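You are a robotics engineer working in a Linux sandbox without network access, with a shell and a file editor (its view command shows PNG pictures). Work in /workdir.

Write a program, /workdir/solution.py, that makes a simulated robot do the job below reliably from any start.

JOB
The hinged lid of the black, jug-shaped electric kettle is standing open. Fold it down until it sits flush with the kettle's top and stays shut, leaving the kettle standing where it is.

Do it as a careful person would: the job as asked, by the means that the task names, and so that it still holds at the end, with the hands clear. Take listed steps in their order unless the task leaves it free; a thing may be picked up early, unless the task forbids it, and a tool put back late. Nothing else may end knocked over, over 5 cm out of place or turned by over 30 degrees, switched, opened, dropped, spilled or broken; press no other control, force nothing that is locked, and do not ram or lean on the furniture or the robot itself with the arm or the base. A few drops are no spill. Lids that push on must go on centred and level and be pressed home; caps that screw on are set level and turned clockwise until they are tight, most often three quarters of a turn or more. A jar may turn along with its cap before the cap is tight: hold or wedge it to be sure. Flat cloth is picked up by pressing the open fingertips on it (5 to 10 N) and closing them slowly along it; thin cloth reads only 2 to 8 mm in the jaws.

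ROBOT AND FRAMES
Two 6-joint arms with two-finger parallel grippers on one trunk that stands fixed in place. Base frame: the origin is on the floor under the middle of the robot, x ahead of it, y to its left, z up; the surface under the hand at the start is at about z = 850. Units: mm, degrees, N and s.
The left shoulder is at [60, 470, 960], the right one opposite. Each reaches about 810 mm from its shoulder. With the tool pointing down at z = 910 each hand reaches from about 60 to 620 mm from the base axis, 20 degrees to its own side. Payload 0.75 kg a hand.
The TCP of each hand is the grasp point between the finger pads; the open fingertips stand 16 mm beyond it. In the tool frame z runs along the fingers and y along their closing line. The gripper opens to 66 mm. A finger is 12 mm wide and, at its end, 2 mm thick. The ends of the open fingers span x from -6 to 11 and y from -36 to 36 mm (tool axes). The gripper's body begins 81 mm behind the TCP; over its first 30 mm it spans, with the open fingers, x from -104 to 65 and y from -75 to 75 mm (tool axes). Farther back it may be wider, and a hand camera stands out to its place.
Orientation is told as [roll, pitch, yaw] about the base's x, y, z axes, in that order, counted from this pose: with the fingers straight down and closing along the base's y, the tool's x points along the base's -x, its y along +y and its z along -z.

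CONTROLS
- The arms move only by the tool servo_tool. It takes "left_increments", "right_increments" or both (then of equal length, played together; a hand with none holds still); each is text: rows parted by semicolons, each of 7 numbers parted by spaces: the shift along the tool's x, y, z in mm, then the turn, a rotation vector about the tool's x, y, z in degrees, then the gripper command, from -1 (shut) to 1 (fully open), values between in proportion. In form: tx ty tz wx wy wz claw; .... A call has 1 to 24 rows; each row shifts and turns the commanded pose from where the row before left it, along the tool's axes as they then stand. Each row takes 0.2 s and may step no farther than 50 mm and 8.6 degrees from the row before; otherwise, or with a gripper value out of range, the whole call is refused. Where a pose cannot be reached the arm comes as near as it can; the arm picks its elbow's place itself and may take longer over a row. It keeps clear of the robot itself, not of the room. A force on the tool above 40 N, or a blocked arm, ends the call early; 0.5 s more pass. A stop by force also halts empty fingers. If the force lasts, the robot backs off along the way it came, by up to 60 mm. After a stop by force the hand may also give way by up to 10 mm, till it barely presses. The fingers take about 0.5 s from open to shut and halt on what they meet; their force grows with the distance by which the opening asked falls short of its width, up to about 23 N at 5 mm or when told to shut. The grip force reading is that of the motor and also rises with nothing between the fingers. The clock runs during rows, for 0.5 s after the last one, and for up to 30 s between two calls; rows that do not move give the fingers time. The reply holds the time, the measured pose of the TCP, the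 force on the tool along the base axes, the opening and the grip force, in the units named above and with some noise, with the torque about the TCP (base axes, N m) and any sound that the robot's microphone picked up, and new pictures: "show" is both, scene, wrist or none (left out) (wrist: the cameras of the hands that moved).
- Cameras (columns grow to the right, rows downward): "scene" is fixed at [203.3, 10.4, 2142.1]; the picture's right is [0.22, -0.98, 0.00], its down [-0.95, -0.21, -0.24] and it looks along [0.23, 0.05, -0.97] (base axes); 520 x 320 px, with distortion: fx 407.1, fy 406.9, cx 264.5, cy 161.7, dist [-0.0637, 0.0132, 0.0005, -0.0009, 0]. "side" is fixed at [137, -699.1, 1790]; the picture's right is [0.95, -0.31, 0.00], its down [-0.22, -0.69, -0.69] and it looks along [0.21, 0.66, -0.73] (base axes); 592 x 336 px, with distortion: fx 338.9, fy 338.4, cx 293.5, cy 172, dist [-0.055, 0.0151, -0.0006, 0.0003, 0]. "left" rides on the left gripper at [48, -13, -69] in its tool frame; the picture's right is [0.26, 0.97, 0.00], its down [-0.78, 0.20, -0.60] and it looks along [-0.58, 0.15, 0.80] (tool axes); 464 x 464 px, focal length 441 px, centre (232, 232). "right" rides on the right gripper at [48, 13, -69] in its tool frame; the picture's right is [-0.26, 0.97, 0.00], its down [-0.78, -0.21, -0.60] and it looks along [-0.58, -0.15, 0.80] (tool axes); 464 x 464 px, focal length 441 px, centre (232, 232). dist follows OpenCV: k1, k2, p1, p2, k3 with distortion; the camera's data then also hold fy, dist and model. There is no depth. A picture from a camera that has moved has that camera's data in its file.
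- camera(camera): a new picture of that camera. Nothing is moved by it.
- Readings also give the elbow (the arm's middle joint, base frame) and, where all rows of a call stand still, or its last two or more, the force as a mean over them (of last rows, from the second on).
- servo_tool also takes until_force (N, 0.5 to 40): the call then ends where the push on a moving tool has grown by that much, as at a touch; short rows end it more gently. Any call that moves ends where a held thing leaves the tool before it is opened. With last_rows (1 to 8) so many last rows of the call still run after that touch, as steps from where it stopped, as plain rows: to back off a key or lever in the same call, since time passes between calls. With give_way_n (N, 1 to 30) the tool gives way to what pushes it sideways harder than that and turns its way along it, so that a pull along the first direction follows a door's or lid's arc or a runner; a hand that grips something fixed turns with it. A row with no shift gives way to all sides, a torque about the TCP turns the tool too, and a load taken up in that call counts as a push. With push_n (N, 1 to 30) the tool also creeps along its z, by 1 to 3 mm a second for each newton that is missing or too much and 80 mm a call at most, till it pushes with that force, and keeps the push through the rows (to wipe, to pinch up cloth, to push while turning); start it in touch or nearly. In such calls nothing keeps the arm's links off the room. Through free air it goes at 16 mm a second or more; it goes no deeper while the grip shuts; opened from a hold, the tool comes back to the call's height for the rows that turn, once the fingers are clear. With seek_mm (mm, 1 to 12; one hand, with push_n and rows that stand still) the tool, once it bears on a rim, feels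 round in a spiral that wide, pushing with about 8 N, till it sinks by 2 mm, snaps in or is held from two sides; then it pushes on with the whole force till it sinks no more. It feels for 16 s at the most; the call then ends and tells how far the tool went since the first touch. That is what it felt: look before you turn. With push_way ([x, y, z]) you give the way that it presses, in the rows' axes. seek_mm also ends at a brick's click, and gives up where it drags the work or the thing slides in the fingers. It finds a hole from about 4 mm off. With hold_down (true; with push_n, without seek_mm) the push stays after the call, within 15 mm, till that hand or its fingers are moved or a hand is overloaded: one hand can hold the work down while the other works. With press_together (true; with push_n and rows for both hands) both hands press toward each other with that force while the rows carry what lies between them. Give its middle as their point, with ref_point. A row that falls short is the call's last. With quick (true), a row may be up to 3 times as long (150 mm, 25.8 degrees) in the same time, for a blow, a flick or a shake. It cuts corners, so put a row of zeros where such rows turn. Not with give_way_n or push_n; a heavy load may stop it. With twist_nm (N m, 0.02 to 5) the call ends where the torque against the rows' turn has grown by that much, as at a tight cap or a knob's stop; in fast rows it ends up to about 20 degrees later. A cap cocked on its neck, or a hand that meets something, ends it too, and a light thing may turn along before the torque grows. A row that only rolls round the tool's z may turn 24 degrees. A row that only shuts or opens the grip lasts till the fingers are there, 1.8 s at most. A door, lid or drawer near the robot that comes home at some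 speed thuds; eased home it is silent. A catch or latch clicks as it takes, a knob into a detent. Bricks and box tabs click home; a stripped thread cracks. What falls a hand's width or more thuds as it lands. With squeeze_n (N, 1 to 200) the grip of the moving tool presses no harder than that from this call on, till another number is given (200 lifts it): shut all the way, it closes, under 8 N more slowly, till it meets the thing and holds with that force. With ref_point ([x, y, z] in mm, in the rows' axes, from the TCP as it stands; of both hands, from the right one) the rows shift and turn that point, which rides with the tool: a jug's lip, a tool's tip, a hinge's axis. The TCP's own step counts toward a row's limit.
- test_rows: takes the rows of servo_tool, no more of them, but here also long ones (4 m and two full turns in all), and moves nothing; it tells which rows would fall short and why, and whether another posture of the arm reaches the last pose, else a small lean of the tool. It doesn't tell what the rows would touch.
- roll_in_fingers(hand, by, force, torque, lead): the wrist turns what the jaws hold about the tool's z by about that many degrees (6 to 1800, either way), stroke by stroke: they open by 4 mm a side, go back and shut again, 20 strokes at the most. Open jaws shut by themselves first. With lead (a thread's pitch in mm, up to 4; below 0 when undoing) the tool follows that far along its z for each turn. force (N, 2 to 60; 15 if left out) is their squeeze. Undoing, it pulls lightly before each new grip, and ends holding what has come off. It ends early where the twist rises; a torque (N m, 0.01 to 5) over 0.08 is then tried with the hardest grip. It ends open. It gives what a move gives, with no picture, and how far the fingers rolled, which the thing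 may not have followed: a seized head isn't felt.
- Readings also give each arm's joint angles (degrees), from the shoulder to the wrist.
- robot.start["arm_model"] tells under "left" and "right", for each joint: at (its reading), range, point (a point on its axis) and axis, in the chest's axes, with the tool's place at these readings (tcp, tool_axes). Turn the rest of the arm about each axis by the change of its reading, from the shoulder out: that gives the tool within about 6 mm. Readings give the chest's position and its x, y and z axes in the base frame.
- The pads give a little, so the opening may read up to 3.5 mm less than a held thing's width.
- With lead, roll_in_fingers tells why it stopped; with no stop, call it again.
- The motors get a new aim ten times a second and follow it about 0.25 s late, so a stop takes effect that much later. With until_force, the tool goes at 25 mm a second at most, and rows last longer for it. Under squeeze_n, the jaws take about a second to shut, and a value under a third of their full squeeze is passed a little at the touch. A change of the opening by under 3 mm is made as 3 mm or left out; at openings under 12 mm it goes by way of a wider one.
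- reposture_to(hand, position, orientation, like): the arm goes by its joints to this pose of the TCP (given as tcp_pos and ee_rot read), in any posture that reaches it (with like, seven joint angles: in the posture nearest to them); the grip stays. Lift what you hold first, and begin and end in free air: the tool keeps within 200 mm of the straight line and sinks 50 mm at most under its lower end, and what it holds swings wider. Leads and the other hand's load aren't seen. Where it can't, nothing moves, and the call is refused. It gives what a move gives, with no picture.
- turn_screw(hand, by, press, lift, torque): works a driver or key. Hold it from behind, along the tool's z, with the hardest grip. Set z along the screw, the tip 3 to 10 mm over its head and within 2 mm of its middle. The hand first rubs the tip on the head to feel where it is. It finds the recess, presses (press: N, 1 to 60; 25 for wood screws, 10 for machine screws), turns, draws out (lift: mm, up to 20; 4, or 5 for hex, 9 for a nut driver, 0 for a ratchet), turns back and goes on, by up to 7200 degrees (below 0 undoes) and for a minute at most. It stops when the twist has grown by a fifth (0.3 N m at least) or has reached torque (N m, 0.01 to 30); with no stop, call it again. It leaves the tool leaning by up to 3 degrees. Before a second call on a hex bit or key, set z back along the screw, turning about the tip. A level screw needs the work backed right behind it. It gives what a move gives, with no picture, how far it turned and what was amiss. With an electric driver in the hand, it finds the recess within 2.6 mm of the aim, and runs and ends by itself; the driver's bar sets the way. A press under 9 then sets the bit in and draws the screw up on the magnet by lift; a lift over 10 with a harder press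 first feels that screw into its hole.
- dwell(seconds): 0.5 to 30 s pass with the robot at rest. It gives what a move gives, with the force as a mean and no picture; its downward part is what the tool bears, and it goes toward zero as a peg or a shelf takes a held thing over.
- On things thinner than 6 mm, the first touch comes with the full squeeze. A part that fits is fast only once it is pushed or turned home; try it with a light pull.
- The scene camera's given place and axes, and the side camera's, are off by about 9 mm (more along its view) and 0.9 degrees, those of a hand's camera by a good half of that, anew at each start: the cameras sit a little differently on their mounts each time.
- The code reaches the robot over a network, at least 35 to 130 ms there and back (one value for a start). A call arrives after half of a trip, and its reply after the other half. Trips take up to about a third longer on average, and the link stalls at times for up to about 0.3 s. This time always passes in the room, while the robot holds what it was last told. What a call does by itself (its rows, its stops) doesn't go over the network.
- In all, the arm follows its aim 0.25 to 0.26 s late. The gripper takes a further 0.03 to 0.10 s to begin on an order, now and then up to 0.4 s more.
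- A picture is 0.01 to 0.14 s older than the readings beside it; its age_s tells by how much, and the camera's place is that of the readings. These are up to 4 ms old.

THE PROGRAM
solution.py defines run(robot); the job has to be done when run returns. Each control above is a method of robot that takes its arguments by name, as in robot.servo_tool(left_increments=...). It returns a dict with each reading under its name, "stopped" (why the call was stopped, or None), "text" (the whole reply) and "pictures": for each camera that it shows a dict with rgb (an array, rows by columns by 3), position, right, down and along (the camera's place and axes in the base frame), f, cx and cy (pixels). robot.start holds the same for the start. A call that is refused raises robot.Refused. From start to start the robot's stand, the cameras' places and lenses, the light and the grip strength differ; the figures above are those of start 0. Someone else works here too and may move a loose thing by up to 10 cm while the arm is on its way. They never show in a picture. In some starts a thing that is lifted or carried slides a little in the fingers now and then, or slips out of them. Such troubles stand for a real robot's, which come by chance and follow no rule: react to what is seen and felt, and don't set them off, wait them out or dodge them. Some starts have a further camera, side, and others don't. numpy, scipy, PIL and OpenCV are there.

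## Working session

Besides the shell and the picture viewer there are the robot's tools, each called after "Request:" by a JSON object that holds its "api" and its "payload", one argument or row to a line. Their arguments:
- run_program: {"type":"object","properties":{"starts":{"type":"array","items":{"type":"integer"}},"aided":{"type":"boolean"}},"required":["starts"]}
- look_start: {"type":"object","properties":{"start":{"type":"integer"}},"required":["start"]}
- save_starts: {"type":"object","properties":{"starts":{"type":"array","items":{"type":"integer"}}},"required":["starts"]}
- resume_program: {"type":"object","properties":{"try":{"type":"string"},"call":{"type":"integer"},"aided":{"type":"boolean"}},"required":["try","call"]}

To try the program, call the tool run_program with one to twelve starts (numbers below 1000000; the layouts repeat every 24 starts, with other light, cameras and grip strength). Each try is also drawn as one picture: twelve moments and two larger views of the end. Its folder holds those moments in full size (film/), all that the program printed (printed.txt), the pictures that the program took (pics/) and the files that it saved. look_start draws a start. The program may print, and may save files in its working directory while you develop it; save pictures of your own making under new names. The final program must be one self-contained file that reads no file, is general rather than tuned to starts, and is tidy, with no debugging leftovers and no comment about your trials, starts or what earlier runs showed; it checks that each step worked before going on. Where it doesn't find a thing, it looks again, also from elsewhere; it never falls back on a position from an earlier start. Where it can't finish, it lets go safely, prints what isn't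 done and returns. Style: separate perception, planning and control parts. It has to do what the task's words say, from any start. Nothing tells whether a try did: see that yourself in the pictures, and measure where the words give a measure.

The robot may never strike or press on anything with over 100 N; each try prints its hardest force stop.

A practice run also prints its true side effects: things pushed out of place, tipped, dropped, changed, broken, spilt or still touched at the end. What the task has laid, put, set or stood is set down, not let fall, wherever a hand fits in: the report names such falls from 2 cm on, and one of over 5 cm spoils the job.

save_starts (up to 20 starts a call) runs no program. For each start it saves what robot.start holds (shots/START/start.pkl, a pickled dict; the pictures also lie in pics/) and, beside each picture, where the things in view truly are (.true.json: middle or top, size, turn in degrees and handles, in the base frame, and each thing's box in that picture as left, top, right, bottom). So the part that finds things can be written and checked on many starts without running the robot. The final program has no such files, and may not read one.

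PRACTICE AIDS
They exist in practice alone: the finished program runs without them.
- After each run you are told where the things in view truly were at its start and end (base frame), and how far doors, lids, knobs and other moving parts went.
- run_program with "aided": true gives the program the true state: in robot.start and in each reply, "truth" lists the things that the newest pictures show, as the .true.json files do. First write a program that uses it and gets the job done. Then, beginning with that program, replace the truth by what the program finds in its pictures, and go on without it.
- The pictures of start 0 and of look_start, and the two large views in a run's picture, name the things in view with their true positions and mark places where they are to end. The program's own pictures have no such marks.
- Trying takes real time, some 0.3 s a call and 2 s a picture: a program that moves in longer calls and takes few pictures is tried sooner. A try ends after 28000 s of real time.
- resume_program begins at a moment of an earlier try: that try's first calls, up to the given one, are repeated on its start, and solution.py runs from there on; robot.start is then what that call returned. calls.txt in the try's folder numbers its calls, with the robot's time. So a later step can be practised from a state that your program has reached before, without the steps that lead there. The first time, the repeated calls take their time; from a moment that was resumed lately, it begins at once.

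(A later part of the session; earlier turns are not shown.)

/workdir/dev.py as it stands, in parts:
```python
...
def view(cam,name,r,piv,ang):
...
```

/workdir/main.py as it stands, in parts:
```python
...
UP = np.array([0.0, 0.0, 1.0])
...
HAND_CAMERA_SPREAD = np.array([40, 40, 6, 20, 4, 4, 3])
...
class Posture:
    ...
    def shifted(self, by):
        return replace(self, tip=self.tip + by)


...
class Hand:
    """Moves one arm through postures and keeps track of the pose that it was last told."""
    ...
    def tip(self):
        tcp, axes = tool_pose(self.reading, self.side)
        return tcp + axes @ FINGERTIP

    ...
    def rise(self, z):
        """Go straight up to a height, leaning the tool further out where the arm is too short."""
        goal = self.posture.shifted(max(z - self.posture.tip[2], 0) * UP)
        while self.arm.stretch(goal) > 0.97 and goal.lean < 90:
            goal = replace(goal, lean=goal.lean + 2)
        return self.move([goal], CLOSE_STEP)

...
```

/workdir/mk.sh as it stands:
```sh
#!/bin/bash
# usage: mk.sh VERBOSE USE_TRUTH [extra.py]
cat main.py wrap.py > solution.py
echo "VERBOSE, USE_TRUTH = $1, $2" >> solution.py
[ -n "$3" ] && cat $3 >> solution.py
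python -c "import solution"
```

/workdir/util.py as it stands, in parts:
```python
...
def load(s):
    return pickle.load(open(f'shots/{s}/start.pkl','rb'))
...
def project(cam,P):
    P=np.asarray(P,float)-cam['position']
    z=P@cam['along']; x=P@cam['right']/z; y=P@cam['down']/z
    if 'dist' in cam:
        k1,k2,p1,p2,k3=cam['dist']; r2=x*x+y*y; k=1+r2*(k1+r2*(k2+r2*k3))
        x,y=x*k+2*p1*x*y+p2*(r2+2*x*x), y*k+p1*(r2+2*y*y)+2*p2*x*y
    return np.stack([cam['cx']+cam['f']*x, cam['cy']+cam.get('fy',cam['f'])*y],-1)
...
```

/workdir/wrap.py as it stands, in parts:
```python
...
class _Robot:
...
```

View /workdir/runs/011_start10/film.png

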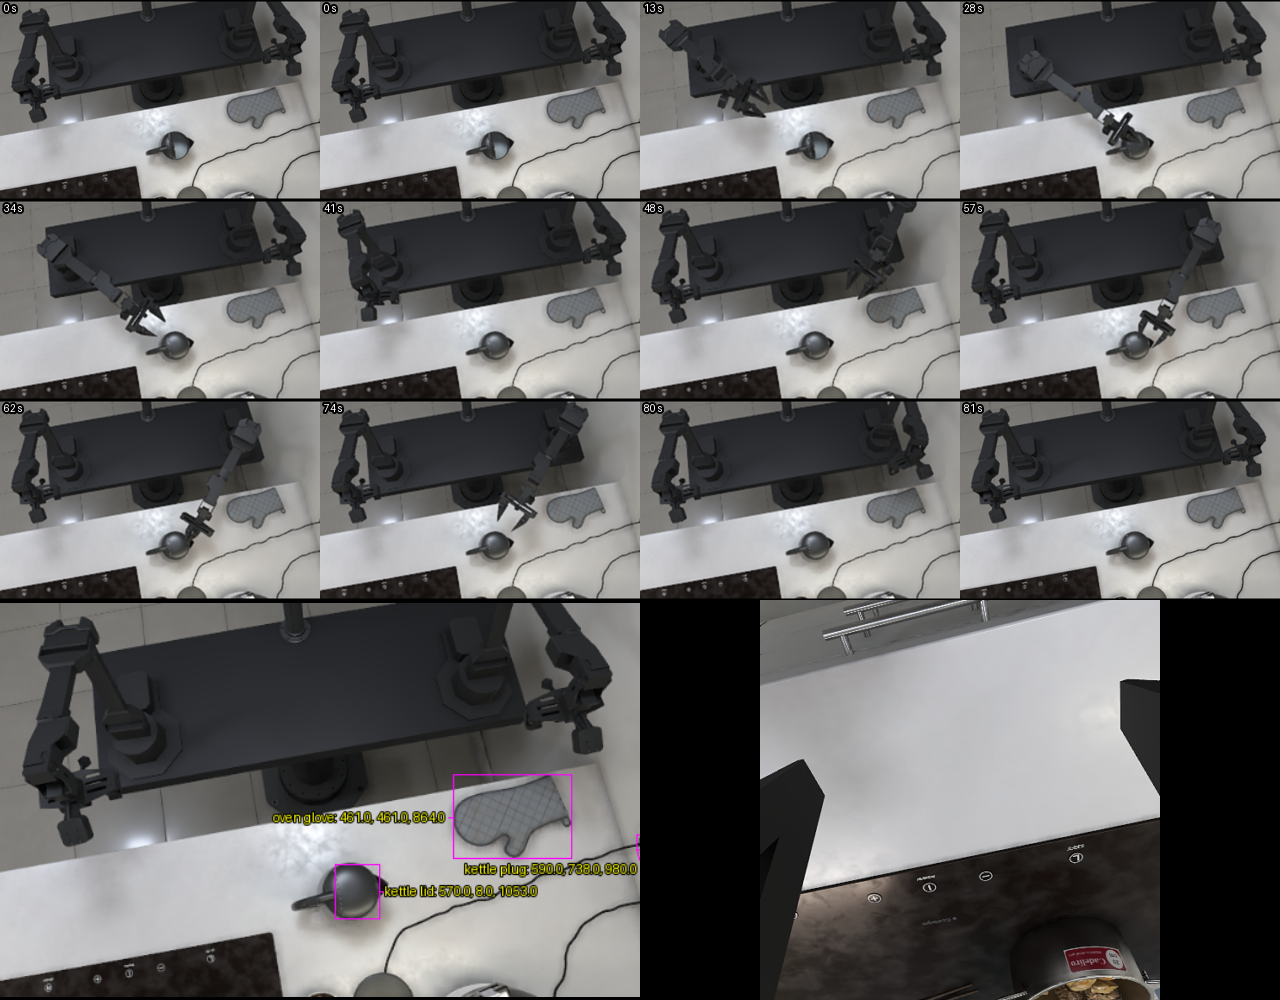

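Request:
{"api": "run_program", "payload": {
  "starts": [12,13,14,15,16,17,18,19,20,21,22,23],
  "aided": true
}}

```text
start 12: the program ran to its end; ended at 77 s after 36 calls; force stops 0; side effects: none; picture: runs/012_start12/film.png
truly, at the start (base frame, mm): kettle lid middle [520.0, 33.0, 1092.0], turned to 84.8 degrees (shut 0.0, open 85.0); oven glove middle [411.0, 511.0, 864.0], turned -82.0 degrees; kettle cord middle [592.0, 453.0, 860.0]; hob minus key middle [612.0, -435.0, 856.0], slid to -0.0 (shut 0.0, open 2.0); hob power key middle [612.0, -515.0, 856.0], slid to -0.0 (shut 0.0, open 2.0)
truly, at the end (base frame, mm): kettle lid middle [520.0, 58.0, 1053.0], turned to -0.0 degrees (shut 0.0, open 85.0); oven glove middle [411.0, 511.0, 864.0], turned -82.0 degrees; kettle cord middle [592.0, 453.0, 860.0]; hob minus key middle [612.0, -435.0, 856.0], slid to -0.0 (shut 0.0, open 2.0); hob power key middle [612.0, -515.0, 856.0], slid to -0.0 (shut 0.0, open 2.0)
truly, parts that move: kettle lid turns from 0 (shut) to 85 (open) degrees: 84.8 at the start, -0 to 84.8 on the way, -0 at the end; hob minus key slides from 0 (shut) to 2 (open) mm: -0 at the start, -0 to -0 on the way, -0 at the end; hob power key slides from 0 (shut) to 2 (open) mm: -0 at the start, -0 to -0 on the way, -0 at the end; kettle switch turns from 0 (shut) to 12 (open) degrees: 0 at the start, 0 to 0 on the way, 0 at the end; rice cooker lid catch turns from 0 (shut) to 22 (open) degrees: -0 at the start, -0 to -0 on the way, -0 at the end; cook key slides from 0 (shut) to 2 (open) mm: -0 at the start, -0 to -0 on the way, -0 at the end; left ring key slides from 0 (shut) to 2 (open) mm: -0 at the start, -0 to -0 on the way, -0 at the end
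search scene ([533.2, 48.6, 836.6, 89.7, 0.0, -0.0, 0.0], 85.0, 0.91) true ([520.0, 25.0, 1059.0], 84.8)
search right ([532.0, 44.6, 833.1, 89.0, -0.1, -3.4, 0.3], 85.0, 0.97) true ([520.0, 25.0, 1059.0], 84.8)
search right ([531.1, 44.4, 833.5, 88.4, -0.1, -3.3, -0.1], 85.0, 0.91) true ([520.0, 25.0, 1059.0], 84.8)
  lid 85.0
track right ([533.3, 47.1, 832.0, 88.3, -0.1, -3.4, -0.1], 85.0, 0.97) true ([520.0, 25.0, 1059.0], 84.8)
search right ([529.8, 44.5, 833.6, 88.9, -0.2, -3.2, 0.5], 2.0, 0.94) true ([520.0, 25.0, 1059.0], 2.6)
  lid 2.0
  seam None
search left ([526.2, 44.1, 840.4, 90.4, -4.3, 2.6, 0.5], 2.0, 0.96) true ([520.0, 25.0, 1059.0], 2.6)
search left ([521.9, 40.7, 839.6, 89.0, -4.1, 2.4, 0.1], 2.0, 0.99) true ([520.0, 25.0, 1059.0], 2.6)
  lid 2.0
  seam 1.47
track left ([522.3, 47.4, 838.7, 89.0, -4.6, 2.2, 0.1], 2.0, 0.95) true ([520.0, 25.0, 1059.0], 2.6)
  63s left rows 1 tip [ 525.   88. 1054.] F [ 19. -16.  16.] click 
search left ([521.2, 41.1, 839.4, 88.8, -4.1, 2.5, 0.1], 2.0, 0.98) true ([520.0, 25.0, 1059.0], -0.0)
  lid 2.0
  seam 0.7
Done: the kettle's lid is shut.
max F 29

start 13: the program ran to its end; ended at 84 s after 44 calls; force stops 0; side effects: none; picture: runs/012_start13/film.png
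truly, at the start (base frame, mm): kettle lid middle [570.0, -17.0, 1092.0], turned to 84.8 degrees (shut 0.0, open 85.0); oven glove middle [461.0, 461.0, 864.0], turned -82.0 degrees; kettle plug middle [590.0, 738.0, 980.0], turned 0.0 degrees
truly, at the end (base frame, mm): kettle lid middle [570.0, 8.0, 1053.0], turned to -0.0 degrees (shut 0.0, open 85.0); oven glove middle [461.0, 461.0, 864.0], turned -82.0 degrees; kettle plug middle [590.0, 738.0, 980.0], turned 0.0 degrees
truly, parts that move: kettle lid turns from 0 (shut) to 85 (open) degrees: 84.8 at the start, -0 to 84.8 on the way, -0 at the end; kettle switch turns from 0 (shut) to 12 (open) degrees: 0 at the start, 0 to 0 on the way, 0 at the end; rice cooker lid catch turns from 0 (shut) to 22 (open) degrees: -0 at the start, -0 to -0 on the way, -0 at the end; cook key slides from 0 (shut) to 2 (open) mm: -0 at the start, -0 to -0 on the way, -0 at the end; left ring key slides from 0 (shut) to 2 (open) mm: -0 at the start, -0 to -0 on the way, -0 at the end
search scene ([582.1, 11.3, 841.6, 89.6, -0.0, 0.0, -0.0], 85.0, 0.97) true ([570.0, -25.0, 1059.0], 84.8)
search right ([565.3, -4.5, 857.0, 90.8, -2.4, -1.1, 0.2], 85.0, 0.95) true ([570.0, -25.0, 1059.0], 84.8)
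search right ([567.7, -9.9, 857.9, 89.5, -2.6, -1.0, 0.1], 85.0, 0.87) true ([570.0, -25.0, 1059.0], 84.8)
  lid 85.0
track right ([571.4, -11.9, 856.2, 89.0, -2.3, -1.1, 0.2], 85.0, 0.91) true ([570.0, -25.0, 1059.0], 84.8)
search right ([568.4, -10.3, 858.1, 89.4, -2.8, -1.0, 0.1], 2.0, 0.93) true ([570.0, -25.0, 1059.0], 2.7)
  lid 2.0
  seam None
search left ([569.4, -1.7, 851.3, 89.0, 0.3, -0.7, 0.0], 2.0, 0.97) true ([570.0, -25.0, 1059.0], 2.7)
search left ([573.1, 3.0, 850.5, 89.6, 0.6, -0.9, 0.0], 2.0, 0.98) true ([570.0, -25.0, 1059.0], 2.7)
  lid 2.0
  seam 1.7
track left ([574.6, 3.0, 849.7, 90.0, 0.4, -1.5, -0.1], 2.0, 0.98) true ([570.0, -25.0, 1059.0], 2.7)
  69s left rows 1 tip [ 579.   46. 1060.] F [11. -8. 26.] click 
search left ([573.3, 3.2, 850.8, 89.7, 0.7, -0.9, 0.0], 2.0, 0.94) true ([570.0, -25.0, 1059.0], -0.0)
  lid 2.0
  seam 0.95
Done: the kettle's lid is shut.
max F 29

start 14: the program ran to its end; ended at 83 s after 39 calls; force stops 0; side effects: none; picture: runs/012_start14/film.png
truly, at the start (base frame, mm): kettle lid middle [520.0, -17.0, 1092.0], turned to 84.8 degrees (shut 0.0, open 85.0); oven glove middle [411.0, 461.0, 864.0], turned -82.0 degrees; kettle plug middle [540.0, 738.0, 980.0], turned 0.0 degrees; kettle cord middle [592.0, 403.0, 860.0]; hob minus key middle [612.0, -485.0, 856.0], slid to -0.0 (shut 0.0, open 2.0); hob power key middle [612.0, -565.0, 856.0], slid to -0.0 (shut 0.0, open 2.0); left ring key middle [612.0, -360.0, 856.0], slid to -0.0 (shut 0.0, open 2.0)
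truly, at the end (base frame, mm): kettle lid middle [520.0, 8.0, 1053.0], turned to -0.0 degrees (shut 0.0, open 85.0); oven glove middle [411.0, 461.0, 864.0], turned -82.0 degrees; kettle plug middle [540.0, 738.0, 980.0], turned 0.0 degrees; kettle cord middle [592.0, 403.0, 860.0]; hob minus key middle [612.0, -485.0, 856.0], slid to -0.0 (shut 0.0, open 2.0); hob power key middle [612.0, -565.0, 856.0], slid to -0.0 (shut 0.0, open 2.0); left ring key middle [612.0, -360.0, 856.0], slid to -0.0 (shut 0.0, open 2.0)
truly, parts that move: kettle lid turns from 0 (shut) to 85 (open) degrees: 84.8 at the start, -0 to 84.8 on the way, -0 at the end; hob minus key slides from 0 (shut) to 2 (open) mm: -0 at the start, -0 to -0 on the way, -0 at the end; hob power key slides from 0 (shut) to 2 (open) mm: -0 at the start, -0 to -0 on the way, -0 at the end; left ring key slides from 0 (shut) to 2 (open) mm: -0 at the start, -0 to -0 on the way, -0 at the end; kettle switch turns from 0 (shut) to 12 (open) degrees: 0 at the start, 0 to 0 on the way, 0 at the end; rice cooker lid catch turns from 0 (shut) to 22 (open) degrees: -0 at the start, -0 to -0 on the way, -0 at the end
search scene ([526.7, -1.1, 844.3, 91.4, -0.0, 0.0, 0.0], 2.0, 0.94) true ([520.0, -25.0, 1059.0], 84.8)
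search right ([521.8, -1.3, 846.5, 89.5, -2.4, -3.7, 0.3], 85.0, 0.95) true ([520.0, -25.0, 1059.0], 84.8)
search right ([521.1, -3.5, 847.3, 89.3, -2.5, -3.6, 0.7], 85.0, 0.89) true ([520.0, -25.0, 1059.0], 84.8)
  lid 85.0
track right ([520.9, -3.1, 847.7, 89.2, -2.8, -3.2, 0.7], 85.0, 0.94) true ([520.0, -25.0, 1059.0], 84.8)
search right ([521.5, -4.9, 847.2, 88.6, -2.6, -3.5, 0.2], 2.0, 0.92) true ([520.0, -25.0, 1059.0], 2.6)
  lid 2.0
  seam None
search left ([523.0, -3.2, 840.0, 89.9, -4.7, 2.2, 0.3], 2.0, 0.98) true ([520.0, -25.0, 1059.0], 2.6)
search left ([521.5, -2.5, 839.4, 89.3, -4.5, 2.1, 0.1], 2.0, 0.98) true ([520.0, -25.0, 1059.0], 2.6)
  lid 2.0
  seam 1.8
track left ([520.7, -0.5, 840.1, 88.6, -5.1, 1.6, 0.1], 2.0, 0.97) true ([520.0, -25.0, 1059.0], 2.6)
  67s left rows 1 tip [ 527.   41. 1053.] F [11. -8. 20.] click 
search left ([521.3, -2.3, 839.4, 89.1, -4.4, 2.1, 0.1], 2.0, 0.98) true ([520.0, -25.0, 1059.0], -0.0)
  lid 2.0
  seam 0.87
Done: the kettle's lid is shut.
max F 31

start 15: the program ran to its end; ended at 85 s after 41 calls; force stops 0; side effects: none; picture: runs/012_start15/film.png
truly, at the start (base frame, mm): kettle lid middle [570.0, -17.0, 1092.0], turned to 84.8 degrees (shut 0.0, open 85.0); oven glove middle [461.0, 461.0, 864.0], turned -82.0 degrees; kettle plug middle [590.0, 738.0, 980.0], turned 0.0 degrees
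truly, at the end (base frame, mm): kettle lid middle [570.0, 8.0, 1053.0], turned to -0.0 degrees (shut 0.0, open 85.0); oven glove middle [461.0, 461.0, 864.0], turned -82.0 degrees; kettle plug middle [590.0, 738.0, 980.0], turned 0.0 degrees
truly, parts that move: kettle lid turns from 0 (shut) to 85 (open) degrees: 84.8 at the start, -0 to 84.8 on the way, -0 at the end; kettle switch turns from 0 (shut) to 12 (open) degrees: 0 at the start, 0 to 0 on the way, 0 at the end; rice cooker lid catch turns from 0 (shut) to 22 (open) degrees: -0 at the start, -0 to -0 on the way, -0 at the end; cook key slides from 0 (shut) to 2 (open) mm: -0 at the start, -0 to -0 on the way, -0 at the end
search scene ([580.3, -10.0, 846.0, 90.7, 0.0, 0.0, 0.0], 85.0, 0.83) true ([570.0, -25.0, 1059.0], 84.8)
search right ([566.8, 9.6, 853.2, 91.2, 2.2, 0.0, -0.2], 85.0, 0.96) true ([570.0, -25.0, 1059.0], 84.8)
search right ([567.3, 7.0, 853.7, 90.8, 2.2, 0.3, -0.1], 85.0, 0.88) true ([570.0, -25.0, 1059.0], 84.8)
  lid 85.0
track right ([568.6, 5.9, 852.7, 90.4, 2.5, 0.2, -0.0], 85.0, 0.92) true ([570.0, -25.0, 1059.0], 84.8)
search right ([567.0, 6.1, 853.6, 91.0, 2.0, 0.3, -0.1], 2.0, 0.94) true ([570.0, -25.0, 1059.0], 2.6)
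  lid 2.0
  seam None
search left ([573.1, -14.9, 840.4, 91.2, -7.3, 4.8, 0.7], 2.0, 0.94) true ([570.0, -25.0, 1059.0], 2.6)
search left ([562.2, -24.1, 840.1, 88.4, -7.2, 5.2, 0.2], 2.0, 0.95) true ([570.0, -25.0, 1059.0], 2.6)
  lid 2.0
  seam 1.75
track left ([559.1, -25.1, 839.1, 87.3, -7.6, 4.8, 0.4], 2.0, 0.94) true ([570.0, -25.0, 1059.0], 2.6)
  70s left rows 1 tip [ 565.   16. 1049.] F [ 6. -5. 18.] click 
search left ([561.0, -23.8, 839.8, 87.9, -7.1, 5.5, 0.2], 2.0, 0.91) true ([570.0, -25.0, 1059.0], -0.0)
  lid 2.0
  seam 0.87
Done: the kettle's lid is shut.
max F 27

start 16: the program ran to its end; ended at 81 s after 40 calls; force stops 0; side effects: none; picture: runs/012_start16/film.png
truly, at the start (base frame, mm): kettle lid middle [520.0, -17.0, 1092.0], turned to 84.8 degrees (shut 0.0, open 85.0); oven glove middle [411.0, 461.0, 864.0], turned -82.0 degrees; kettle plug middle [540.0, 738.0, 980.0], turned 0.0 degrees; kettle cord middle [592.0, 403.0, 860.0]; hob minus key middle [612.0, -485.0, 856.0], slid to -0.0 (shut 0.0, open 2.0); hob power key middle [612.0, -565.0, 856.0], slid to -0.0 (shut 0.0, open 2.0); left ring key middle [612.0, -360.0, 856.0], slid to -0.0 (shut 0.0, open 2.0)
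truly, at the end (base frame, mm): kettle lid middle [520.0, 8.0, 1053.0], turned to -0.0 degrees (shut 0.0, open 85.0); oven glove middle [411.0, 461.0, 864.0], turned -82.0 degrees; kettle plug middle [540.0, 738.0, 980.0], turned 0.0 degrees; kettle cord middle [592.0, 403.0, 860.0]; hob minus key middle [612.0, -485.0, 856.0], slid to -0.0 (shut 0.0, open 2.0); hob power key middle [612.0, -565.0, 856.0], slid to -0.0 (shut 0.0, open 2.0); left ring key middle [612.0, -360.0, 856.0], slid to -0.0 (shut 0.0, open 2.0)
truly, parts that move: kettle lid turns from 0 (shut) to 85 (open) degrees: 84.8 at the start, -0 to 84.8 on the way, -0 at the end; hob minus key slides from 0 (shut) to 2 (open) mm: -0 at the start, -0 to -0 on the way, -0 at the end; hob power key slides from 0 (shut) to 2 (open) mm: -0 at the start, -0 to -0 on the way, -0 at the end; left ring key slides from 0 (shut) to 2 (open) mm: -0 at the start, -0 to -0 on the way, -0 at the end; kettle switch turns from 0 (shut) to 12 (open) degrees: 0 at the start, 0 to 0 on the way, 0 at the end; rice cooker lid catch turns from 0 (shut) to 22 (open) degrees: -0 at the start, -0 to -0 on the way, -0 at the end; cook key slides from 0 (shut) to 2 (open) mm: -0 at the start, -0 to -0 on the way, -0 at the end
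search scene ([521.2, -3.5, 842.8, 89.8, 0.0, -0.0, 0.0], 85.0, 0.91) true ([520.0, -25.0, 1059.0], 84.8)
search right ([523.8, 1.7, 842.3, 89.7, 4.2, -0.7, -0.2], 85.0, 0.96) true ([520.0, -25.0, 1059.0], 84.8)
search right ([519.2, 4.6, 842.2, 90.6, 4.3, -0.5, -0.1], 85.0, 0.91) true ([520.0, -25.0, 1059.0], 84.8)
  lid 85.0
track right ([519.3, 5.5, 842.1, 90.4, 4.5, -0.6, -0.0], 85.0, 0.95) true ([520.0, -25.0, 1059.0], 84.8)
search right ([518.2, 4.3, 841.9, 90.9, 4.1, -0.4, 0.2], 2.0, 0.94) true ([520.0, -25.0, 1059.0], 2.7)
  lid 2.0
  seam None
search left ([523.0, 1.8, 841.3, 90.4, 1.6, -2.9, -0.3], 2.0, 0.94) true ([520.0, -25.0, 1059.0], 2.7)
search left ([527.8, 7.8, 841.0, 91.5, 2.0, -3.1, -0.2], 2.0, 0.99) true ([520.0, -25.0, 1059.0], 2.7)
  lid 2.0
  seam 1.57
track left ([525.2, 6.7, 842.1, 91.6, 2.3, -3.6, -0.1], 2.0, 1.0) true ([520.0, -25.0, 1059.0], 2.7)
  66s left rows 1 tip [ 529.   48. 1057.] F [ 12. -10.  23.] click 
search left ([527.1, 8.0, 842.0, 91.7, 1.9, -2.9, -0.1], 2.0, 0.92) true ([520.0, -25.0, 1059.0], -0.0)
  lid 2.0
  seam 0.82
Done: the kettle's lid is shut.
max F 31

start 17: the program ran to its end; ended at 84 s after 40 calls; force stops 0; side effects: none; picture: runs/012_start17/film.png
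truly, at the start (base frame, mm): kettle lid middle [520.0, -17.0, 1092.0], turned to 84.8 degrees (shut 0.0, open 85.0); oven glove middle [411.0, 461.0, 864.0], turned -82.0 degrees; kettle plug middle [540.0, 738.0, 980.0], turned 0.0 degrees; kettle cord middle [592.0, 403.0, 860.0]; hob minus key middle [612.0, -485.0, 856.0], slid to -0.0 (shut 0.0, open 2.0); hob power key middle [612.0, -565.0, 856.0], slid to -0.0 (shut 0.0, open 2.0); left ring key middle [612.0, -360.0, 856.0], slid to -0.0 (shut 0.0, open 2.0)
truly, at the end (base frame, mm): kettle lid middle [520.0, 8.0, 1053.0], turned to -0.0 degrees (shut 0.0, open 85.0); oven glove middle [411.0, 461.0, 864.0], turned -82.0 degrees; kettle plug middle [540.0, 738.0, 980.0], turned 0.0 degrees; kettle cord middle [592.0, 403.0, 860.0]; hob minus key middle [612.0, -485.0, 856.0], slid to -0.0 (shut 0.0, open 2.0); hob power key middle [612.0, -565.0, 856.0], slid to -0.0 (shut 0.0, open 2.0); left ring key middle [612.0, -360.0, 856.0], slid to -0.0 (shut 0.0, open 2.0)
truly, parts that move: kettle lid turns from 0 (shut) to 85 (open) degrees: 84.8 at the start, -0 to 84.8 on the way, -0 at the end; hob minus key slides from 0 (shut) to 2 (open) mm: -0 at the start, -0 to -0 on the way, -0 at the end; hob power key slides from 0 (shut) to 2 (open) mm: -0 at the start, -0 to -0 on the way, -0 at the end; left ring key slides from 0 (shut) to 2 (open) mm: -0 at the start, -0 to -0 on the way, -0 at the end; kettle switch turns from 0 (shut) to 12 (open) degrees: 0 at the start, 0 to 0 on the way, 0 at the end
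search scene ([514.0, -5.1, 837.8, 89.2, -0.0, -0.0, -0.0], 85.0, 0.89) true ([520.0, -25.0, 1059.0], 84.8)
search right ([518.9, 9.4, 846.1, 89.8, -1.9, -0.8, 0.1], 85.0, 0.97) true ([520.0, -25.0, 1059.0], 84.8)
search right ([519.5, 6.8, 846.7, 89.2, -1.9, -0.7, 0.0], 85.0, 0.9) true ([520.0, -25.0, 1059.0], 84.8)
  lid 85.0
track right ([519.5, 6.5, 846.9, 89.2, -2.0, -0.3, 0.0], 85.0, 0.96) true ([520.0, -25.0, 1059.0], 84.8)
search right ([519.1, 5.5, 846.7, 89.2, -2.2, -0.6, 0.1], 2.0, 0.93) true ([520.0, -25.0, 1059.0], 2.7)
  lid 2.0
  seam None
search left ([512.3, -0.3, 848.3, 87.9, -2.9, 1.9, 0.3], 2.0, 0.98) true ([520.0, -25.0, 1059.0], 2.7)
search left ([516.3, 3.5, 847.9, 88.3, -2.7, 1.8, 0.3], 2.0, 0.98) true ([520.0, -25.0, 1059.0], 2.7)
  lid 2.0
  seam 1.97
track left ([514.0, 2.9, 848.5, 87.4, -2.9, 2.1, 0.5], 2.0, 0.98) true ([520.0, -25.0, 1059.0], 2.7)
  69s left rows 1 tip [ 519.   44. 1056.] F [10. -9. 20.] click 
search left ([516.1, 3.8, 847.5, 88.0, -2.6, 1.7, 0.2], 2.0, 0.97) true ([520.0, -25.0, 1059.0], -0.0)
  lid 2.0
  seam 1.07
Done: the kettle's lid is shut.
max F 28

start 18: the program ran to its end; ended at 81 s after 38 calls; force stops 0; side effects: none; picture: runs/012_start18/film.png
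truly, at the start (base frame, mm): kettle lid middle [520.0, -17.0, 1092.0], turned to 84.8 degrees (shut 0.0, open 85.0); oven glove middle [411.0, 461.0, 864.0], turned -82.0 degrees; kettle plug middle [540.0, 738.0, 980.0], turned 0.0 degrees; kettle cord middle [592.0, 403.0, 860.0]; hob minus key middle [612.0, -485.0, 856.0], slid to -0.0 (shut 0.0, open 2.0); hob power key middle [612.0, -565.0, 856.0], slid to -0.0 (shut 0.0, open 2.0); left ring key middle [612.0, -360.0, 856.0], slid to -0.0 (shut 0.0, open 2.0)
truly, at the end (base frame, mm): kettle lid middle [520.0, 8.0, 1053.0], turned to -0.0 degrees (shut 0.0, open 85.0); oven glove middle [411.0, 461.0, 864.0], turned -82.0 degrees; kettle plug middle [540.0, 738.0, 980.0], turned 0.0 degrees; kettle cord middle [592.0, 403.0, 860.0]; hob minus key middle [612.0, -485.0, 856.0], slid to -0.0 (shut 0.0, open 2.0); hob power key middle [612.0, -565.0, 856.0], slid to -0.0 (shut 0.0, open 2.0); left ring key middle [612.0, -360.0, 856.0], slid to -0.0 (shut 0.0, open 2.0)
truly, parts that move: kettle lid turns from 0 (shut) to 85 (open) degrees: 84.8 at the start, -0 to 84.8 on the way, -0 at the end; hob minus key slides from 0 (shut) to 2 (open) mm: -0 at the start, -0 to -0 on the way, -0 at the end; hob power key slides from 0 (shut) to 2 (open) mm: -0 at the start, -0 to -0 on the way, -0 at the end; left ring key slides from 0 (shut) to 2 (open) mm: -0 at the start, -0 to -0 on the way, -0 at the end; kettle switch turns from 0 (shut) to 12 (open) degrees: 0 at the start, 0 to 0 on the way, 0 at the end; rice cooker lid catch turns from 0 (shut) to 22 (open) degrees: -0 at the start, -0 to -0 on the way, -0 at the end
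search scene ([532.6, -8.1, 843.5, 90.4, 0.0, 0.0, 0.0], 85.0, 0.92) true ([520.0, -25.0, 1059.0], 84.8)
search right ([524.2, 0.7, 844.7, 88.3, -0.4, -1.5, 0.2], 85.0, 0.98) true ([520.0, -25.0, 1059.0], 84.8)
search right ([521.2, 2.4, 844.4, 88.4, -0.4, -1.3, 0.1], 85.0, 0.93) true ([520.0, -25.0, 1059.0], 84.8)
  lid 85.0
track right ([521.1, 3.4, 844.5, 88.2, -0.4, -1.0, 0.1], 85.0, 0.95) true ([520.0, -25.0, 1059.0], 84.8)
search right ([520.6, 2.0, 844.7, 88.3, -0.4, -1.2, 0.1], 2.0, 0.92) true ([520.0, -25.0, 1059.0], 2.6)
  lid 2.0
  seam None
search left ([521.8, 6.8, 858.3, 90.7, 2.3, 0.1, -0.1], 2.0, 0.95) true ([520.0, -25.0, 1059.0], 2.6)
search left ([521.5, 8.5, 857.7, 90.6, 2.8, 0.1, -0.3], 2.0, 0.92) true ([520.0, -25.0, 1059.0], 2.6)
  lid 2.0
  seam 1.76
track left ([523.7, 6.3, 859.2, 91.1, 2.6, -0.3, -0.3], 2.0, 1.0) true ([520.0, -25.0, 1059.0], 2.6)
  66s left rows 1 tip [ 527.   47. 1061.] F [11. -9. 12.] click 
search left ([522.0, 8.8, 857.8, 91.3, 2.6, 0.2, 0.2], 2.0, 0.97) true ([520.0, -25.0, 1059.0], -0.0)
  lid 2.0
  seam 0.97
Done: the kettle's lid is shut.
max F 31

start 19: the program ran to its end; ended at 83 s after 41 calls; force stops 0; side effects: none; picture: runs/012_start19/film.png
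truly, at the start (base frame, mm): kettle lid middle [520.0, -17.0, 1092.0], turned to 84.8 degrees (shut 0.0, open 85.0); oven glove middle [411.0, 461.0, 864.0], turned -82.0 degrees; kettle plug middle [540.0, 738.0, 980.0], turned 0.0 degrees; kettle cord middle [592.0, 403.0, 860.0]; hob minus key middle [612.0, -485.0, 856.0], slid to -0.0 (shut 0.0, open 2.0); hob power key middle [612.0, -565.0, 856.0], slid to -0.0 (shut 0.0, open 2.0); left ring key middle [612.0, -360.0, 856.0], slid to -0.0 (shut 0.0, open 2.0)
truly, at the end (base frame, mm): kettle lid middle [520.0, 8.0, 1053.0], turned to -0.0 degrees (shut 0.0, open 85.0); oven glove middle [411.0, 461.0, 864.0], turned -82.0 degrees; kettle plug middle [540.0, 738.0, 980.0], turned 0.0 degrees; kettle cord middle [592.0, 403.0, 860.0]; hob minus key middle [612.0, -485.0, 856.0], slid to -0.0 (shut 0.0, open 2.0); hob power key middle [612.0, -565.0, 856.0], slid to -0.0 (shut 0.0, open 2.0); left ring key middle [612.0, -360.0, 856.0], slid to -0.0 (shut 0.0, open 2.0)
truly, parts that move: kettle lid turns from 0 (shut) to 85 (open) degrees: 84.8 at the start, -0 to 84.8 on the way, -0 at the end; hob minus key slides from 0 (shut) to 2 (open) mm: -0 at the start, -0 to -0 on the way, -0 at the end; hob power key slides from 0 (shut) to 2 (open) mm: -0 at the start, -0 to -0 on the way, -0 at the end; left ring key slides from 0 (shut) to 2 (open) mm: -0 at the start, -0 to -0 on the way, -0 at the end; kettle switch turns from 0 (shut) to 12 (open) degrees: 0 at the start, 0 to 0 on the way, 0 at the end; rice cooker lid catch turns from 0 (shut) to 22 (open) degrees: -0 at the start, -0 to -0 on the way, -0 at the end; cook key slides from 0 (shut) to 2 (open) mm: -0 at the start, -0 to -0 on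 the way, -0 at the end
search scene ([517.0, 6.8, 833.9, 89.9, -0.0, -0.0, -0.0], 85.0, 0.99) true ([520.0, -25.0, 1059.0], 84.8)
search right ([520.6, 2.0, 848.2, 90.3, -0.9, -1.3, 0.1], 85.0, 0.94) true ([520.0, -25.0, 1059.0], 84.8)
search right ([522.3, -0.8, 848.5, 89.6, -1.0, -1.2, 0.0], 85.0, 0.88) true ([520.0, -25.0, 1059.0], 84.8)
  lid 85.0
track right ([521.7, -1.1, 848.6, 89.8, -1.1, -1.0, 0.0], 85.0, 0.96) true ([520.0, -25.0, 1059.0], 84.8)
search right ([521.6, -1.7, 848.3, 89.5, -1.1, -1.1, 0.0], 2.0, 0.92) true ([520.0, -25.0, 1059.0], 2.6)
  lid 2.0
  seam None
search left ([519.2, -10.0, 855.6, 90.8, 0.1, 0.9, 0.1], 2.0, 0.97) true ([520.0, -25.0, 1059.0], 2.6)
search left ([515.1, -10.8, 855.2, 90.1, 0.4, 1.0, 0.0], 2.0, 0.96) true ([520.0, -25.0, 1059.0], 2.6)
  lid 2.0
  seam 1.83
track left ([518.1, -11.7, 855.1, 90.7, -0.3, 0.9, -0.1], 2.0, 0.96) true ([520.0, -25.0, 1059.0], 2.6)
  68s left rows 1 tip [ 521.   29. 1060.] F [ 6. -7. 18.] click 
search left ([514.7, -11.2, 855.2, 89.9, 0.4, 1.1, -0.2], 2.0, 0.99) true ([520.0, -25.0, 1059.0], -0.0)
  lid 2.0
  seam 0.96
Done: the kettle's lid is shut.
max F 26

start 20: the program ran to its end; ended at 82 s after 39 calls; force stops 0; side effects: none; picture: runs/012_start20/film.png
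truly, at the start (base frame, mm): kettle lid middle [520.0, -17.0, 1092.0], turned to 84.8 degrees (shut 0.0, open 85.0); oven glove middle [411.0, 461.0, 864.0], turned -82.0 degrees; kettle plug middle [540.0, 738.0, 980.0], turned 0.0 degrees; kettle cord middle [592.0, 403.0, 860.0]; hob minus key middle [612.0, -485.0, 856.0], slid to -0.0 (shut 0.0, open 2.0); hob power key middle [612.0, -565.0, 856.0], slid to -0.0 (shut 0.0, open 2.0); left ring key middle [612.0, -360.0, 856.0], slid to -0.0 (shut 0.0, open 2.0)
truly, at the end (base frame, mm): kettle lid middle [520.0, 8.0, 1053.0], turned to -0.0 degrees (shut 0.0, open 85.0); oven glove middle [411.0, 461.0, 864.0], turned -82.0 degrees; kettle plug middle [540.0, 738.0, 980.0], turned 0.0 degrees; kettle cord middle [592.0, 403.0, 860.0]; hob minus key middle [612.0, -485.0, 856.0], slid to -0.0 (shut 0.0, open 2.0); hob power key middle [612.0, -565.0, 856.0], slid to -0.0 (shut 0.0, open 2.0); left ring key middle [612.0, -360.0, 856.0], slid to -0.0 (shut 0.0, open 2.0)
truly, parts that move: kettle lid turns from 0 (shut) to 85 (open) degrees: 84.8 at the start, -0 to 84.8 on the way, -0 at the end; hob minus key slides from 0 (shut) to 2 (open) mm: -0 at the start, -0 to -0 on the way, -0 at the end; hob power key slides from 0 (shut) to 2 (open) mm: -0 at the start, -0 to -0 on the way, -0 at the end; left ring key slides from 0 (shut) to 2 (open) mm: -0 at the start, -0 to -0 on the way, -0 at the end; kettle switch turns from 0 (shut) to 12 (open) degrees: 0 at the start, 0 to 0 on the way, 0 at the end; rice cooker lid catch turns from 0 (shut) to 22 (open) degrees: -0 at the start, -0 to -0 on the way, -0 at the end
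search scene ([527.0, -15.2, 837.1, 89.5, -0.0, 0.0, 0.0], 85.0, 0.89) true ([520.0, -25.0, 1059.0], 84.8)
search right ([524.4, -3.1, 844.9, 91.2, 0.8, -0.5, 0.0], 85.0, 0.96) true ([520.0, -25.0, 1059.0], 84.8)
search right ([527.5, -6.9, 845.2, 90.6, 0.7, -0.4, 0.3], 85.0, 0.88) true ([520.0, -25.0, 1059.0], 84.8)
  lid 85.0
track right ([526.3, -8.7, 845.0, 91.0, 0.6, -0.3, 0.2], 85.0, 0.96) true ([520.0, -25.0, 1059.0], 84.8)
search right ([527.9, -8.0, 845.1, 90.3, 0.6, -0.3, 0.0], 2.0, 0.91) true ([520.0, -25.0, 1059.0], 2.6)
  lid 2.0
  seam None
search left ([518.0, -2.5, 848.4, 89.0, 1.8, -0.4, -0.0], 2.0, 0.95) true ([520.0, -25.0, 1059.0], 2.6)
search left ([524.3, 6.1, 848.3, 90.4, 2.3, -0.6, 0.2], 2.0, 0.97) true ([520.0, -25.0, 1059.0], 2.6)
  lid 2.0
  seam 1.64
track left ([522.8, 3.8, 849.7, 89.9, 2.2, -1.1, 0.3], 2.0, 1.0) true ([520.0, -25.0, 1059.0], 2.6)
  67s left rows 1 tip [ 527.   44. 1060.] F [ 12. -10.  19.] click 
search left ([523.9, 6.0, 847.9, 90.1, 2.3, -0.7, -0.1], 2.0, 0.96) true ([520.0, -25.0, 1059.0], -0.0)
  lid 2.0
  seam 0.81
Done: the kettle's lid is shut.
max F 31

start 21: the program ran to its end; ended at 82 s after 41 calls; force stops 0; side effects: none; picture: runs/012_start21/film.png
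truly, at the start (base frame, mm): kettle lid middle [520.0, -17.0, 1092.0], turned to 84.8 degrees (shut 0.0, open 85.0); oven glove middle [411.0, 461.0, 864.0], turned -82.0 degrees; kettle plug middle [540.0, 738.0, 980.0], turned 0.0 degrees; kettle cord middle [592.0, 403.0, 860.0]; hob minus key middle [612.0, -485.0, 856.0], slid to -0.0 (shut 0.0, open 2.0); hob power key middle [612.0, -565.0, 856.0], slid to -0.0 (shut 0.0, open 2.0); left ring key middle [612.0, -360.0, 856.0], slid to -0.0 (shut 0.0, open 2.0)
truly, at the end (base frame, mm): kettle lid middle [520.0, 8.0, 1053.0], turned to -0.0 degrees (shut 0.0, open 85.0); oven glove middle [411.0, 461.0, 864.0], turned -82.0 degrees; kettle plug middle [540.0, 738.0, 980.0], turned 0.0 degrees; kettle cord middle [592.0, 403.0, 860.0]; hob minus key middle [612.0, -485.0, 856.0], slid to -0.0 (shut 0.0, open 2.0); hob power key middle [612.0, -565.0, 856.0], slid to -0.0 (shut 0.0, open 2.0); left ring key middle [612.0, -360.0, 856.0], slid to -0.0 (shut 0.0, open 2.0)
truly, parts that move: kettle lid turns from 0 (shut) to 85 (open) degrees: 84.8 at the start, -0 to 84.8 on the way, -0 at the end; hob minus key slides from 0 (shut) to 2 (open) mm: -0 at the start, -0 to -0 on the way, -0 at the end; hob power key slides from 0 (shut) to 2 (open) mm: -0 at the start, -0 to -0 on the way, -0 at the end; left ring key slides from 0 (shut) to 2 (open) mm: -0 at the start, -0 to -0 on the way, -0 at the end; kettle switch turns from 0 (shut) to 12 (open) degrees: 0 at the start, 0 to 0 on the way, 0 at the end; rice cooker lid catch turns from 0 (shut) to 22 (open) degrees: -0 at the start, -0 to -0 on the way, -0 at the end
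search scene ([509.1, 10.8, 839.3, 90.1, 0.0, -0.0, -0.0], 85.0, 0.91) true ([520.0, -25.0, 1059.0], 84.8)
search right ([521.8, 2.7, 846.2, 90.0, -0.3, 0.1, 0.0], 85.0, 0.92) true ([520.0, -25.0, 1059.0], 84.8)
search right ([521.9, 0.5, 846.7, 89.4, -0.4, 0.2, 0.0], 85.0, 0.9) true ([520.0, -25.0, 1059.0], 84.8)
  lid 85.0
track right ([521.3, 0.3, 846.6, 89.6, -0.4, 0.5, -0.0], 85.0, 0.96) true ([520.0, -25.0, 1059.0], 84.8)
search right ([521.8, -0.2, 846.9, 89.5, -0.5, 0.3, 0.0], 2.0, 0.91) true ([520.0, -25.0, 1059.0], 2.7)
  lid 2.0
  seam None
search left ([516.3, -9.8, 855.4, 89.2, 0.3, 2.5, 0.2], 2.0, 0.95) true ([520.0, -25.0, 1059.0], 2.7)
search left ([516.8, -6.7, 854.5, 89.0, 0.6, 2.5, 0.1], 2.0, 0.98) true ([520.0, -25.0, 1059.0], 2.7)
  lid 2.0
  seam 1.52
track left ([518.6, -7.6, 853.9, 88.9, -0.1, 2.1, 0.0], 2.0, 0.94) true ([520.0, -25.0, 1059.0], 2.7)
  67s left rows 1 tip [ 526.   35. 1064.] F [10. -9. 23.] click 
search left ([517.1, -7.4, 854.6, 89.0, 0.5, 2.5, 0.1], 2.0, 0.99) true ([520.0, -25.0, 1059.0], -0.0)
  lid 2.0
  seam 0.89
Done: the kettle's lid is shut.
max F 27

start 22: the program ran to its end; ended at 84 s after 41 calls; force stops 0; side effects: none; picture: runs/012_start22/film.png
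truly, at the start (base frame, mm): kettle lid middle [520.0, -17.0, 1092.0], turned to 84.8 degrees (shut 0.0, open 85.0); oven glove middle [411.0, 461.0, 864.0], turned -82.0 degrees; kettle plug middle [540.0, 738.0, 980.0], turned 0.0 degrees; kettle cord middle [592.0, 403.0, 860.0]; hob minus key middle [612.0, -485.0, 856.0], slid to -0.0 (shut 0.0, open 2.0); hob power key middle [612.0, -565.0, 856.0], slid to -0.0 (shut 0.0, open 2.0); left ring key middle [612.0, -360.0, 856.0], slid to -0.0 (shut 0.0, open 2.0)
truly, at the end (base frame, mm): kettle lid middle [520.0, 8.0, 1053.0], turned to -0.0 degrees (shut 0.0, open 85.0); oven glove middle [411.0, 461.0, 864.0], turned -82.0 degrees; kettle plug middle [540.0, 738.0, 980.0], turned 0.0 degrees; kettle cord middle [592.0, 403.0, 860.0]; hob minus key middle [612.0, -485.0, 856.0], slid to -0.0 (shut 0.0, open 2.0); hob power key middle [612.0, -565.0, 856.0], slid to -0.0 (shut 0.0, open 2.0)
truly, parts that move: kettle lid turns from 0 (shut) to 85 (open) degrees: 84.8 at the start, -0 to 84.8 on the way, -0 at the end; hob minus key slides from 0 (shut) to 2 (open) mm: -0 at the start, -0 to -0 on the way, -0 at the end; hob power key slides from 0 (shut) to 2 (open) mm: -0 at the start, -0 to -0 on the way, -0 at the end; left ring key slides from 0 (shut) to 2 (open) mm: -0 at the start, -0 to -0 on the way, -0 at the end; kettle switch turns from 0 (shut) to 12 (open) degrees: 0 at the start, 0 to 0 on the way, 0 at the end; rice cooker lid catch turns from 0 (shut) to 22 (open) degrees: -0 at the start, -0 to -0 on the way, -0 at the end
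search scene ([516.0, 7.0, 835.8, 89.0, 0.0, -0.0, -0.0], 85.0, 0.9) true ([520.0, -25.0, 1059.0], 84.8)
search right ([513.3, 4.7, 839.9, 92.6, 4.2, 3.2, -0.2], 85.0, 0.94) true ([520.0, -25.0, 1059.0], 84.8)
search right ([514.4, 2.0, 840.2, 92.5, 4.2, 3.4, 0.1], 85.0, 0.9) true ([520.0, -25.0, 1059.0], 84.8)
  lid 85.0
track right ([512.0, -0.9, 840.7, 93.0, 4.3, 3.3, -0.0], 85.0, 0.95) true ([520.0, -25.0, 1059.0], 84.8)
search right ([514.0, 0.7, 840.4, 92.7, 4.0, 3.3, 0.0], 2.0, 0.92) true ([520.0, -25.0, 1059.0], 2.7)
  lid 2.0
  seam None
search left ([517.3, -11.6, 844.0, 89.2, -3.2, 4.3, 0.4], 2.0, 0.92) true ([520.0, -25.0, 1059.0], 2.7)
search left ([519.2, -8.1, 843.6, 89.1, -2.8, 4.1, 0.2], 2.0, 0.98) true ([520.0, -25.0, 1059.0], 2.7)
  lid 2.0
  seam 1.51
track left ([517.9, -6.8, 841.9, 87.9, -3.5, 3.5, 0.3], 2.0, 0.97) true ([520.0, -25.0, 1059.0], 2.7)
  69s left rows 1 tip [ 526.   34. 1059.] F [11. -9. 25.] click 
search left ([518.9, -8.1, 843.6, 88.8, -2.8, 4.0, 0.2], 2.0, 0.98) true ([520.0, -25.0, 1059.0], -0.0)
  lid 2.0
  seam 0.78
Done: the kettle's lid is shut.
max F 29

start 23: the program ran to its end; ended at 80 s after 38 calls; force stops 0; side effects: none; picture: runs/012_start23/film.png
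truly, at the start (base frame, mm): kettle lid middle [520.0, -17.0, 1092.0], turned to 84.8 degrees (shut 0.0, open 85.0); oven glove middle [411.0, 461.0, 864.0], turned -82.0 degrees; kettle plug middle [540.0, 738.0, 980.0], turned 0.0 degrees; kettle cord middle [592.0, 403.0, 860.0]; hob minus key middle [612.0, -485.0, 856.0], slid to -0.0 (shut 0.0, open 2.0); hob power key middle [612.0, -565.0, 856.0], slid to -0.0 (shut 0.0, open 2.0); left ring key middle [612.0, -360.0, 856.0], slid to -0.0 (shut 0.0, open 2.0)
truly, at the end (base frame, mm): kettle lid middle [520.0, 8.0, 1053.0], turned to -0.0 degrees (shut 0.0, open 85.0); oven glove middle [411.0, 461.0, 864.0], turned -82.0 degrees; kettle plug middle [540.0, 738.0, 980.0], turned 0.0 degrees; kettle cord middle [592.0, 403.0, 860.0]; hob minus key middle [612.0, -485.0, 856.0], slid to -0.0 (shut 0.0, open 2.0); hob power key middle [612.0, -565.0, 856.0], slid to -0.0 (shut 0.0, open 2.0); left ring key middle [612.0, -360.0, 856.0], slid to -0.0 (shut 0.0, open 2.0)
truly, parts that move: kettle lid turns from 0 (shut) to 85 (open) degrees: 84.8 at the start, -0 to 84.8 on the way, -0 at the end; hob minus key slides from 0 (shut) to 2 (open) mm: -0 at the start, -0 to -0 on the way, -0 at the end; hob power key slides from 0 (shut) to 2 (open) mm: -0 at the start, -0 to -0 on the way, -0 at the end; left ring key slides from 0 (shut) to 2 (open) mm: -0 at the start, -0 to -0 on the way, -0 at the end; kettle switch turns from 0 (shut) to 12 (open) degrees: 0 at the start, 0 to 0 on the way, 0 at the end; rice cooker lid catch turns from 0 (shut) to 22 (open) degrees: -0 at the start, -0 to -0 on the way, -0 at the end; cook key slides from 0 (shut) to 2 (open) mm: -0 at the start, -0 to -0 on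 the way, -0 at the end
search scene ([524.8, -0.0, 847.7, 90.5, -0.0, 0.0, -0.0], 85.0, 0.95) true ([520.0, -25.0, 1059.0], 84.8)
search right ([526.2, 8.8, 841.4, 89.1, 1.5, -0.7, 0.0], 85.0, 0.97) true ([520.0, -25.0, 1059.0], 84.8)
search right ([522.8, 9.2, 841.7, 89.4, 1.5, -0.6, -0.0], 85.0, 0.91) true ([520.0, -25.0, 1059.0], 84.8)
  lid 85.0
track right ([522.6, 9.9, 841.2, 89.4, 1.6, -0.4, -0.0], 85.0, 0.97) true ([520.0, -25.0, 1059.0], 84.8)
search right ([522.3, 8.8, 841.3, 89.5, 1.5, -0.5, 0.0], 2.0, 0.93) true ([520.0, -25.0, 1059.0], 2.6)
  lid 2.0
  seam None
search left ([524.6, -6.0, 846.7, 89.9, 0.3, -0.7, -0.1], 2.0, 0.94) true ([520.0, -25.0, 1059.0], 2.6)
search left ([525.4, -3.3, 846.0, 90.0, 0.7, -0.7, -0.0], 2.0, 0.99) true ([520.0, -25.0, 1059.0], 2.6)
  lid 2.0
  seam 1.35
track left ([525.4, -4.0, 844.6, 90.5, -0.2, -1.0, -0.1], 2.0, 0.98) true ([520.0, -25.0, 1059.0], 2.6)
  65s left rows 1 tip [ 529.   37. 1059.] F [12. -9. 17.] click 
search left ([525.2, -2.9, 846.1, 90.0, 0.8, -0.6, -0.0], 2.0, 1.0) true ([520.0, -25.0, 1059.0], -0.0)
  lid 2.0
  seam 0.83
Done: the kettle's lid is shut.
max F 30
```

```bash
cd /workdir && cat > mkextra.py <<'E'
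import sys
from util import *
modes=dict(a.split(':') for a in sys.argv[1:])
table={tuple(np.round(load(s)['pictures']['scene']['position'],0).tolist()):m for s,m in modes.items()}
open('extra.py','w').write('_MODES=%r\n'%table+open('faults.py').read())
E
cat > faults.py <<'E'
_run2 = run
def run(robot):
    global search, MAX_PRESS_FORCE, plan_next
    mode = _MODES[tuple(np.round(robot.start['pictures']['scene']['position'], 0).tolist())].split('+')
    print('MODE', mode)
    s0, p0, servo0 = search, plan_next, _Robot.servo_tool
    if 'deaf' in mode or 'stop' in mode:
        def servo(self, **kw):
            r = servo0(self, **kw); r['heard'] = None; return r
        _Robot.servo_tool = servo
    if 'stop' in mode:
        MAX_PRESS_FORCE = 60
    if 'blind' in mode:
        def search(view, centres):
            return s0(view, centres) if view.spread is HAND_CAMERA_SPREAD else None
    for m in mode:
        if m.startswith('shift'):
            d = np.array([float(x) for x in m[5:].split(',')] + [0] * 5)
            def search(view, centres):
                k = s0(view, centres)
                return k if view.spread is HAND_CAMERA_SPREAD or k is None else replace(k, pose=k.pose + d)
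    if 'missfold' in mode:
        f0, n = Hand.fold, []
        def fold(self, postures):
            n.append(1)
            f0(self, [postures[0], postures[0].shifted(-5 * UP), postures[0]] if len(n) == 1 else postures)
        Hand.fold = fold
    for m in mode:
        if m.startswith('weak'):
            q0, c, cnt = Hand.press, [], int(m[4:])
            def press(self, postures):
                c.append(1)
                q0(self, postures) if len(c) > cnt else self.rise(postures[0].tip[2] + 25)
            Hand.press = press
    if 'leftfold' in mode:
        def plan_next(arms, kettle, attempt):
            return p0([a for a in arms if a.side == 'left'], kettle, attempt)
    if 'rightpress' in mode:
        def plan_next(arms, kettle, attempt):
            return p0([a for a in arms if a.side == 'right'], kettle, attempt)
    _run2(robot)
E
python mkextra.py 0:deaf 1:stop 2:blind 3:shift-70,-70 4:shift0,100 5:missfold+weak1 10:weak2 && ./mk.sh 0 0 extra.py
```

```text
(no output)
```

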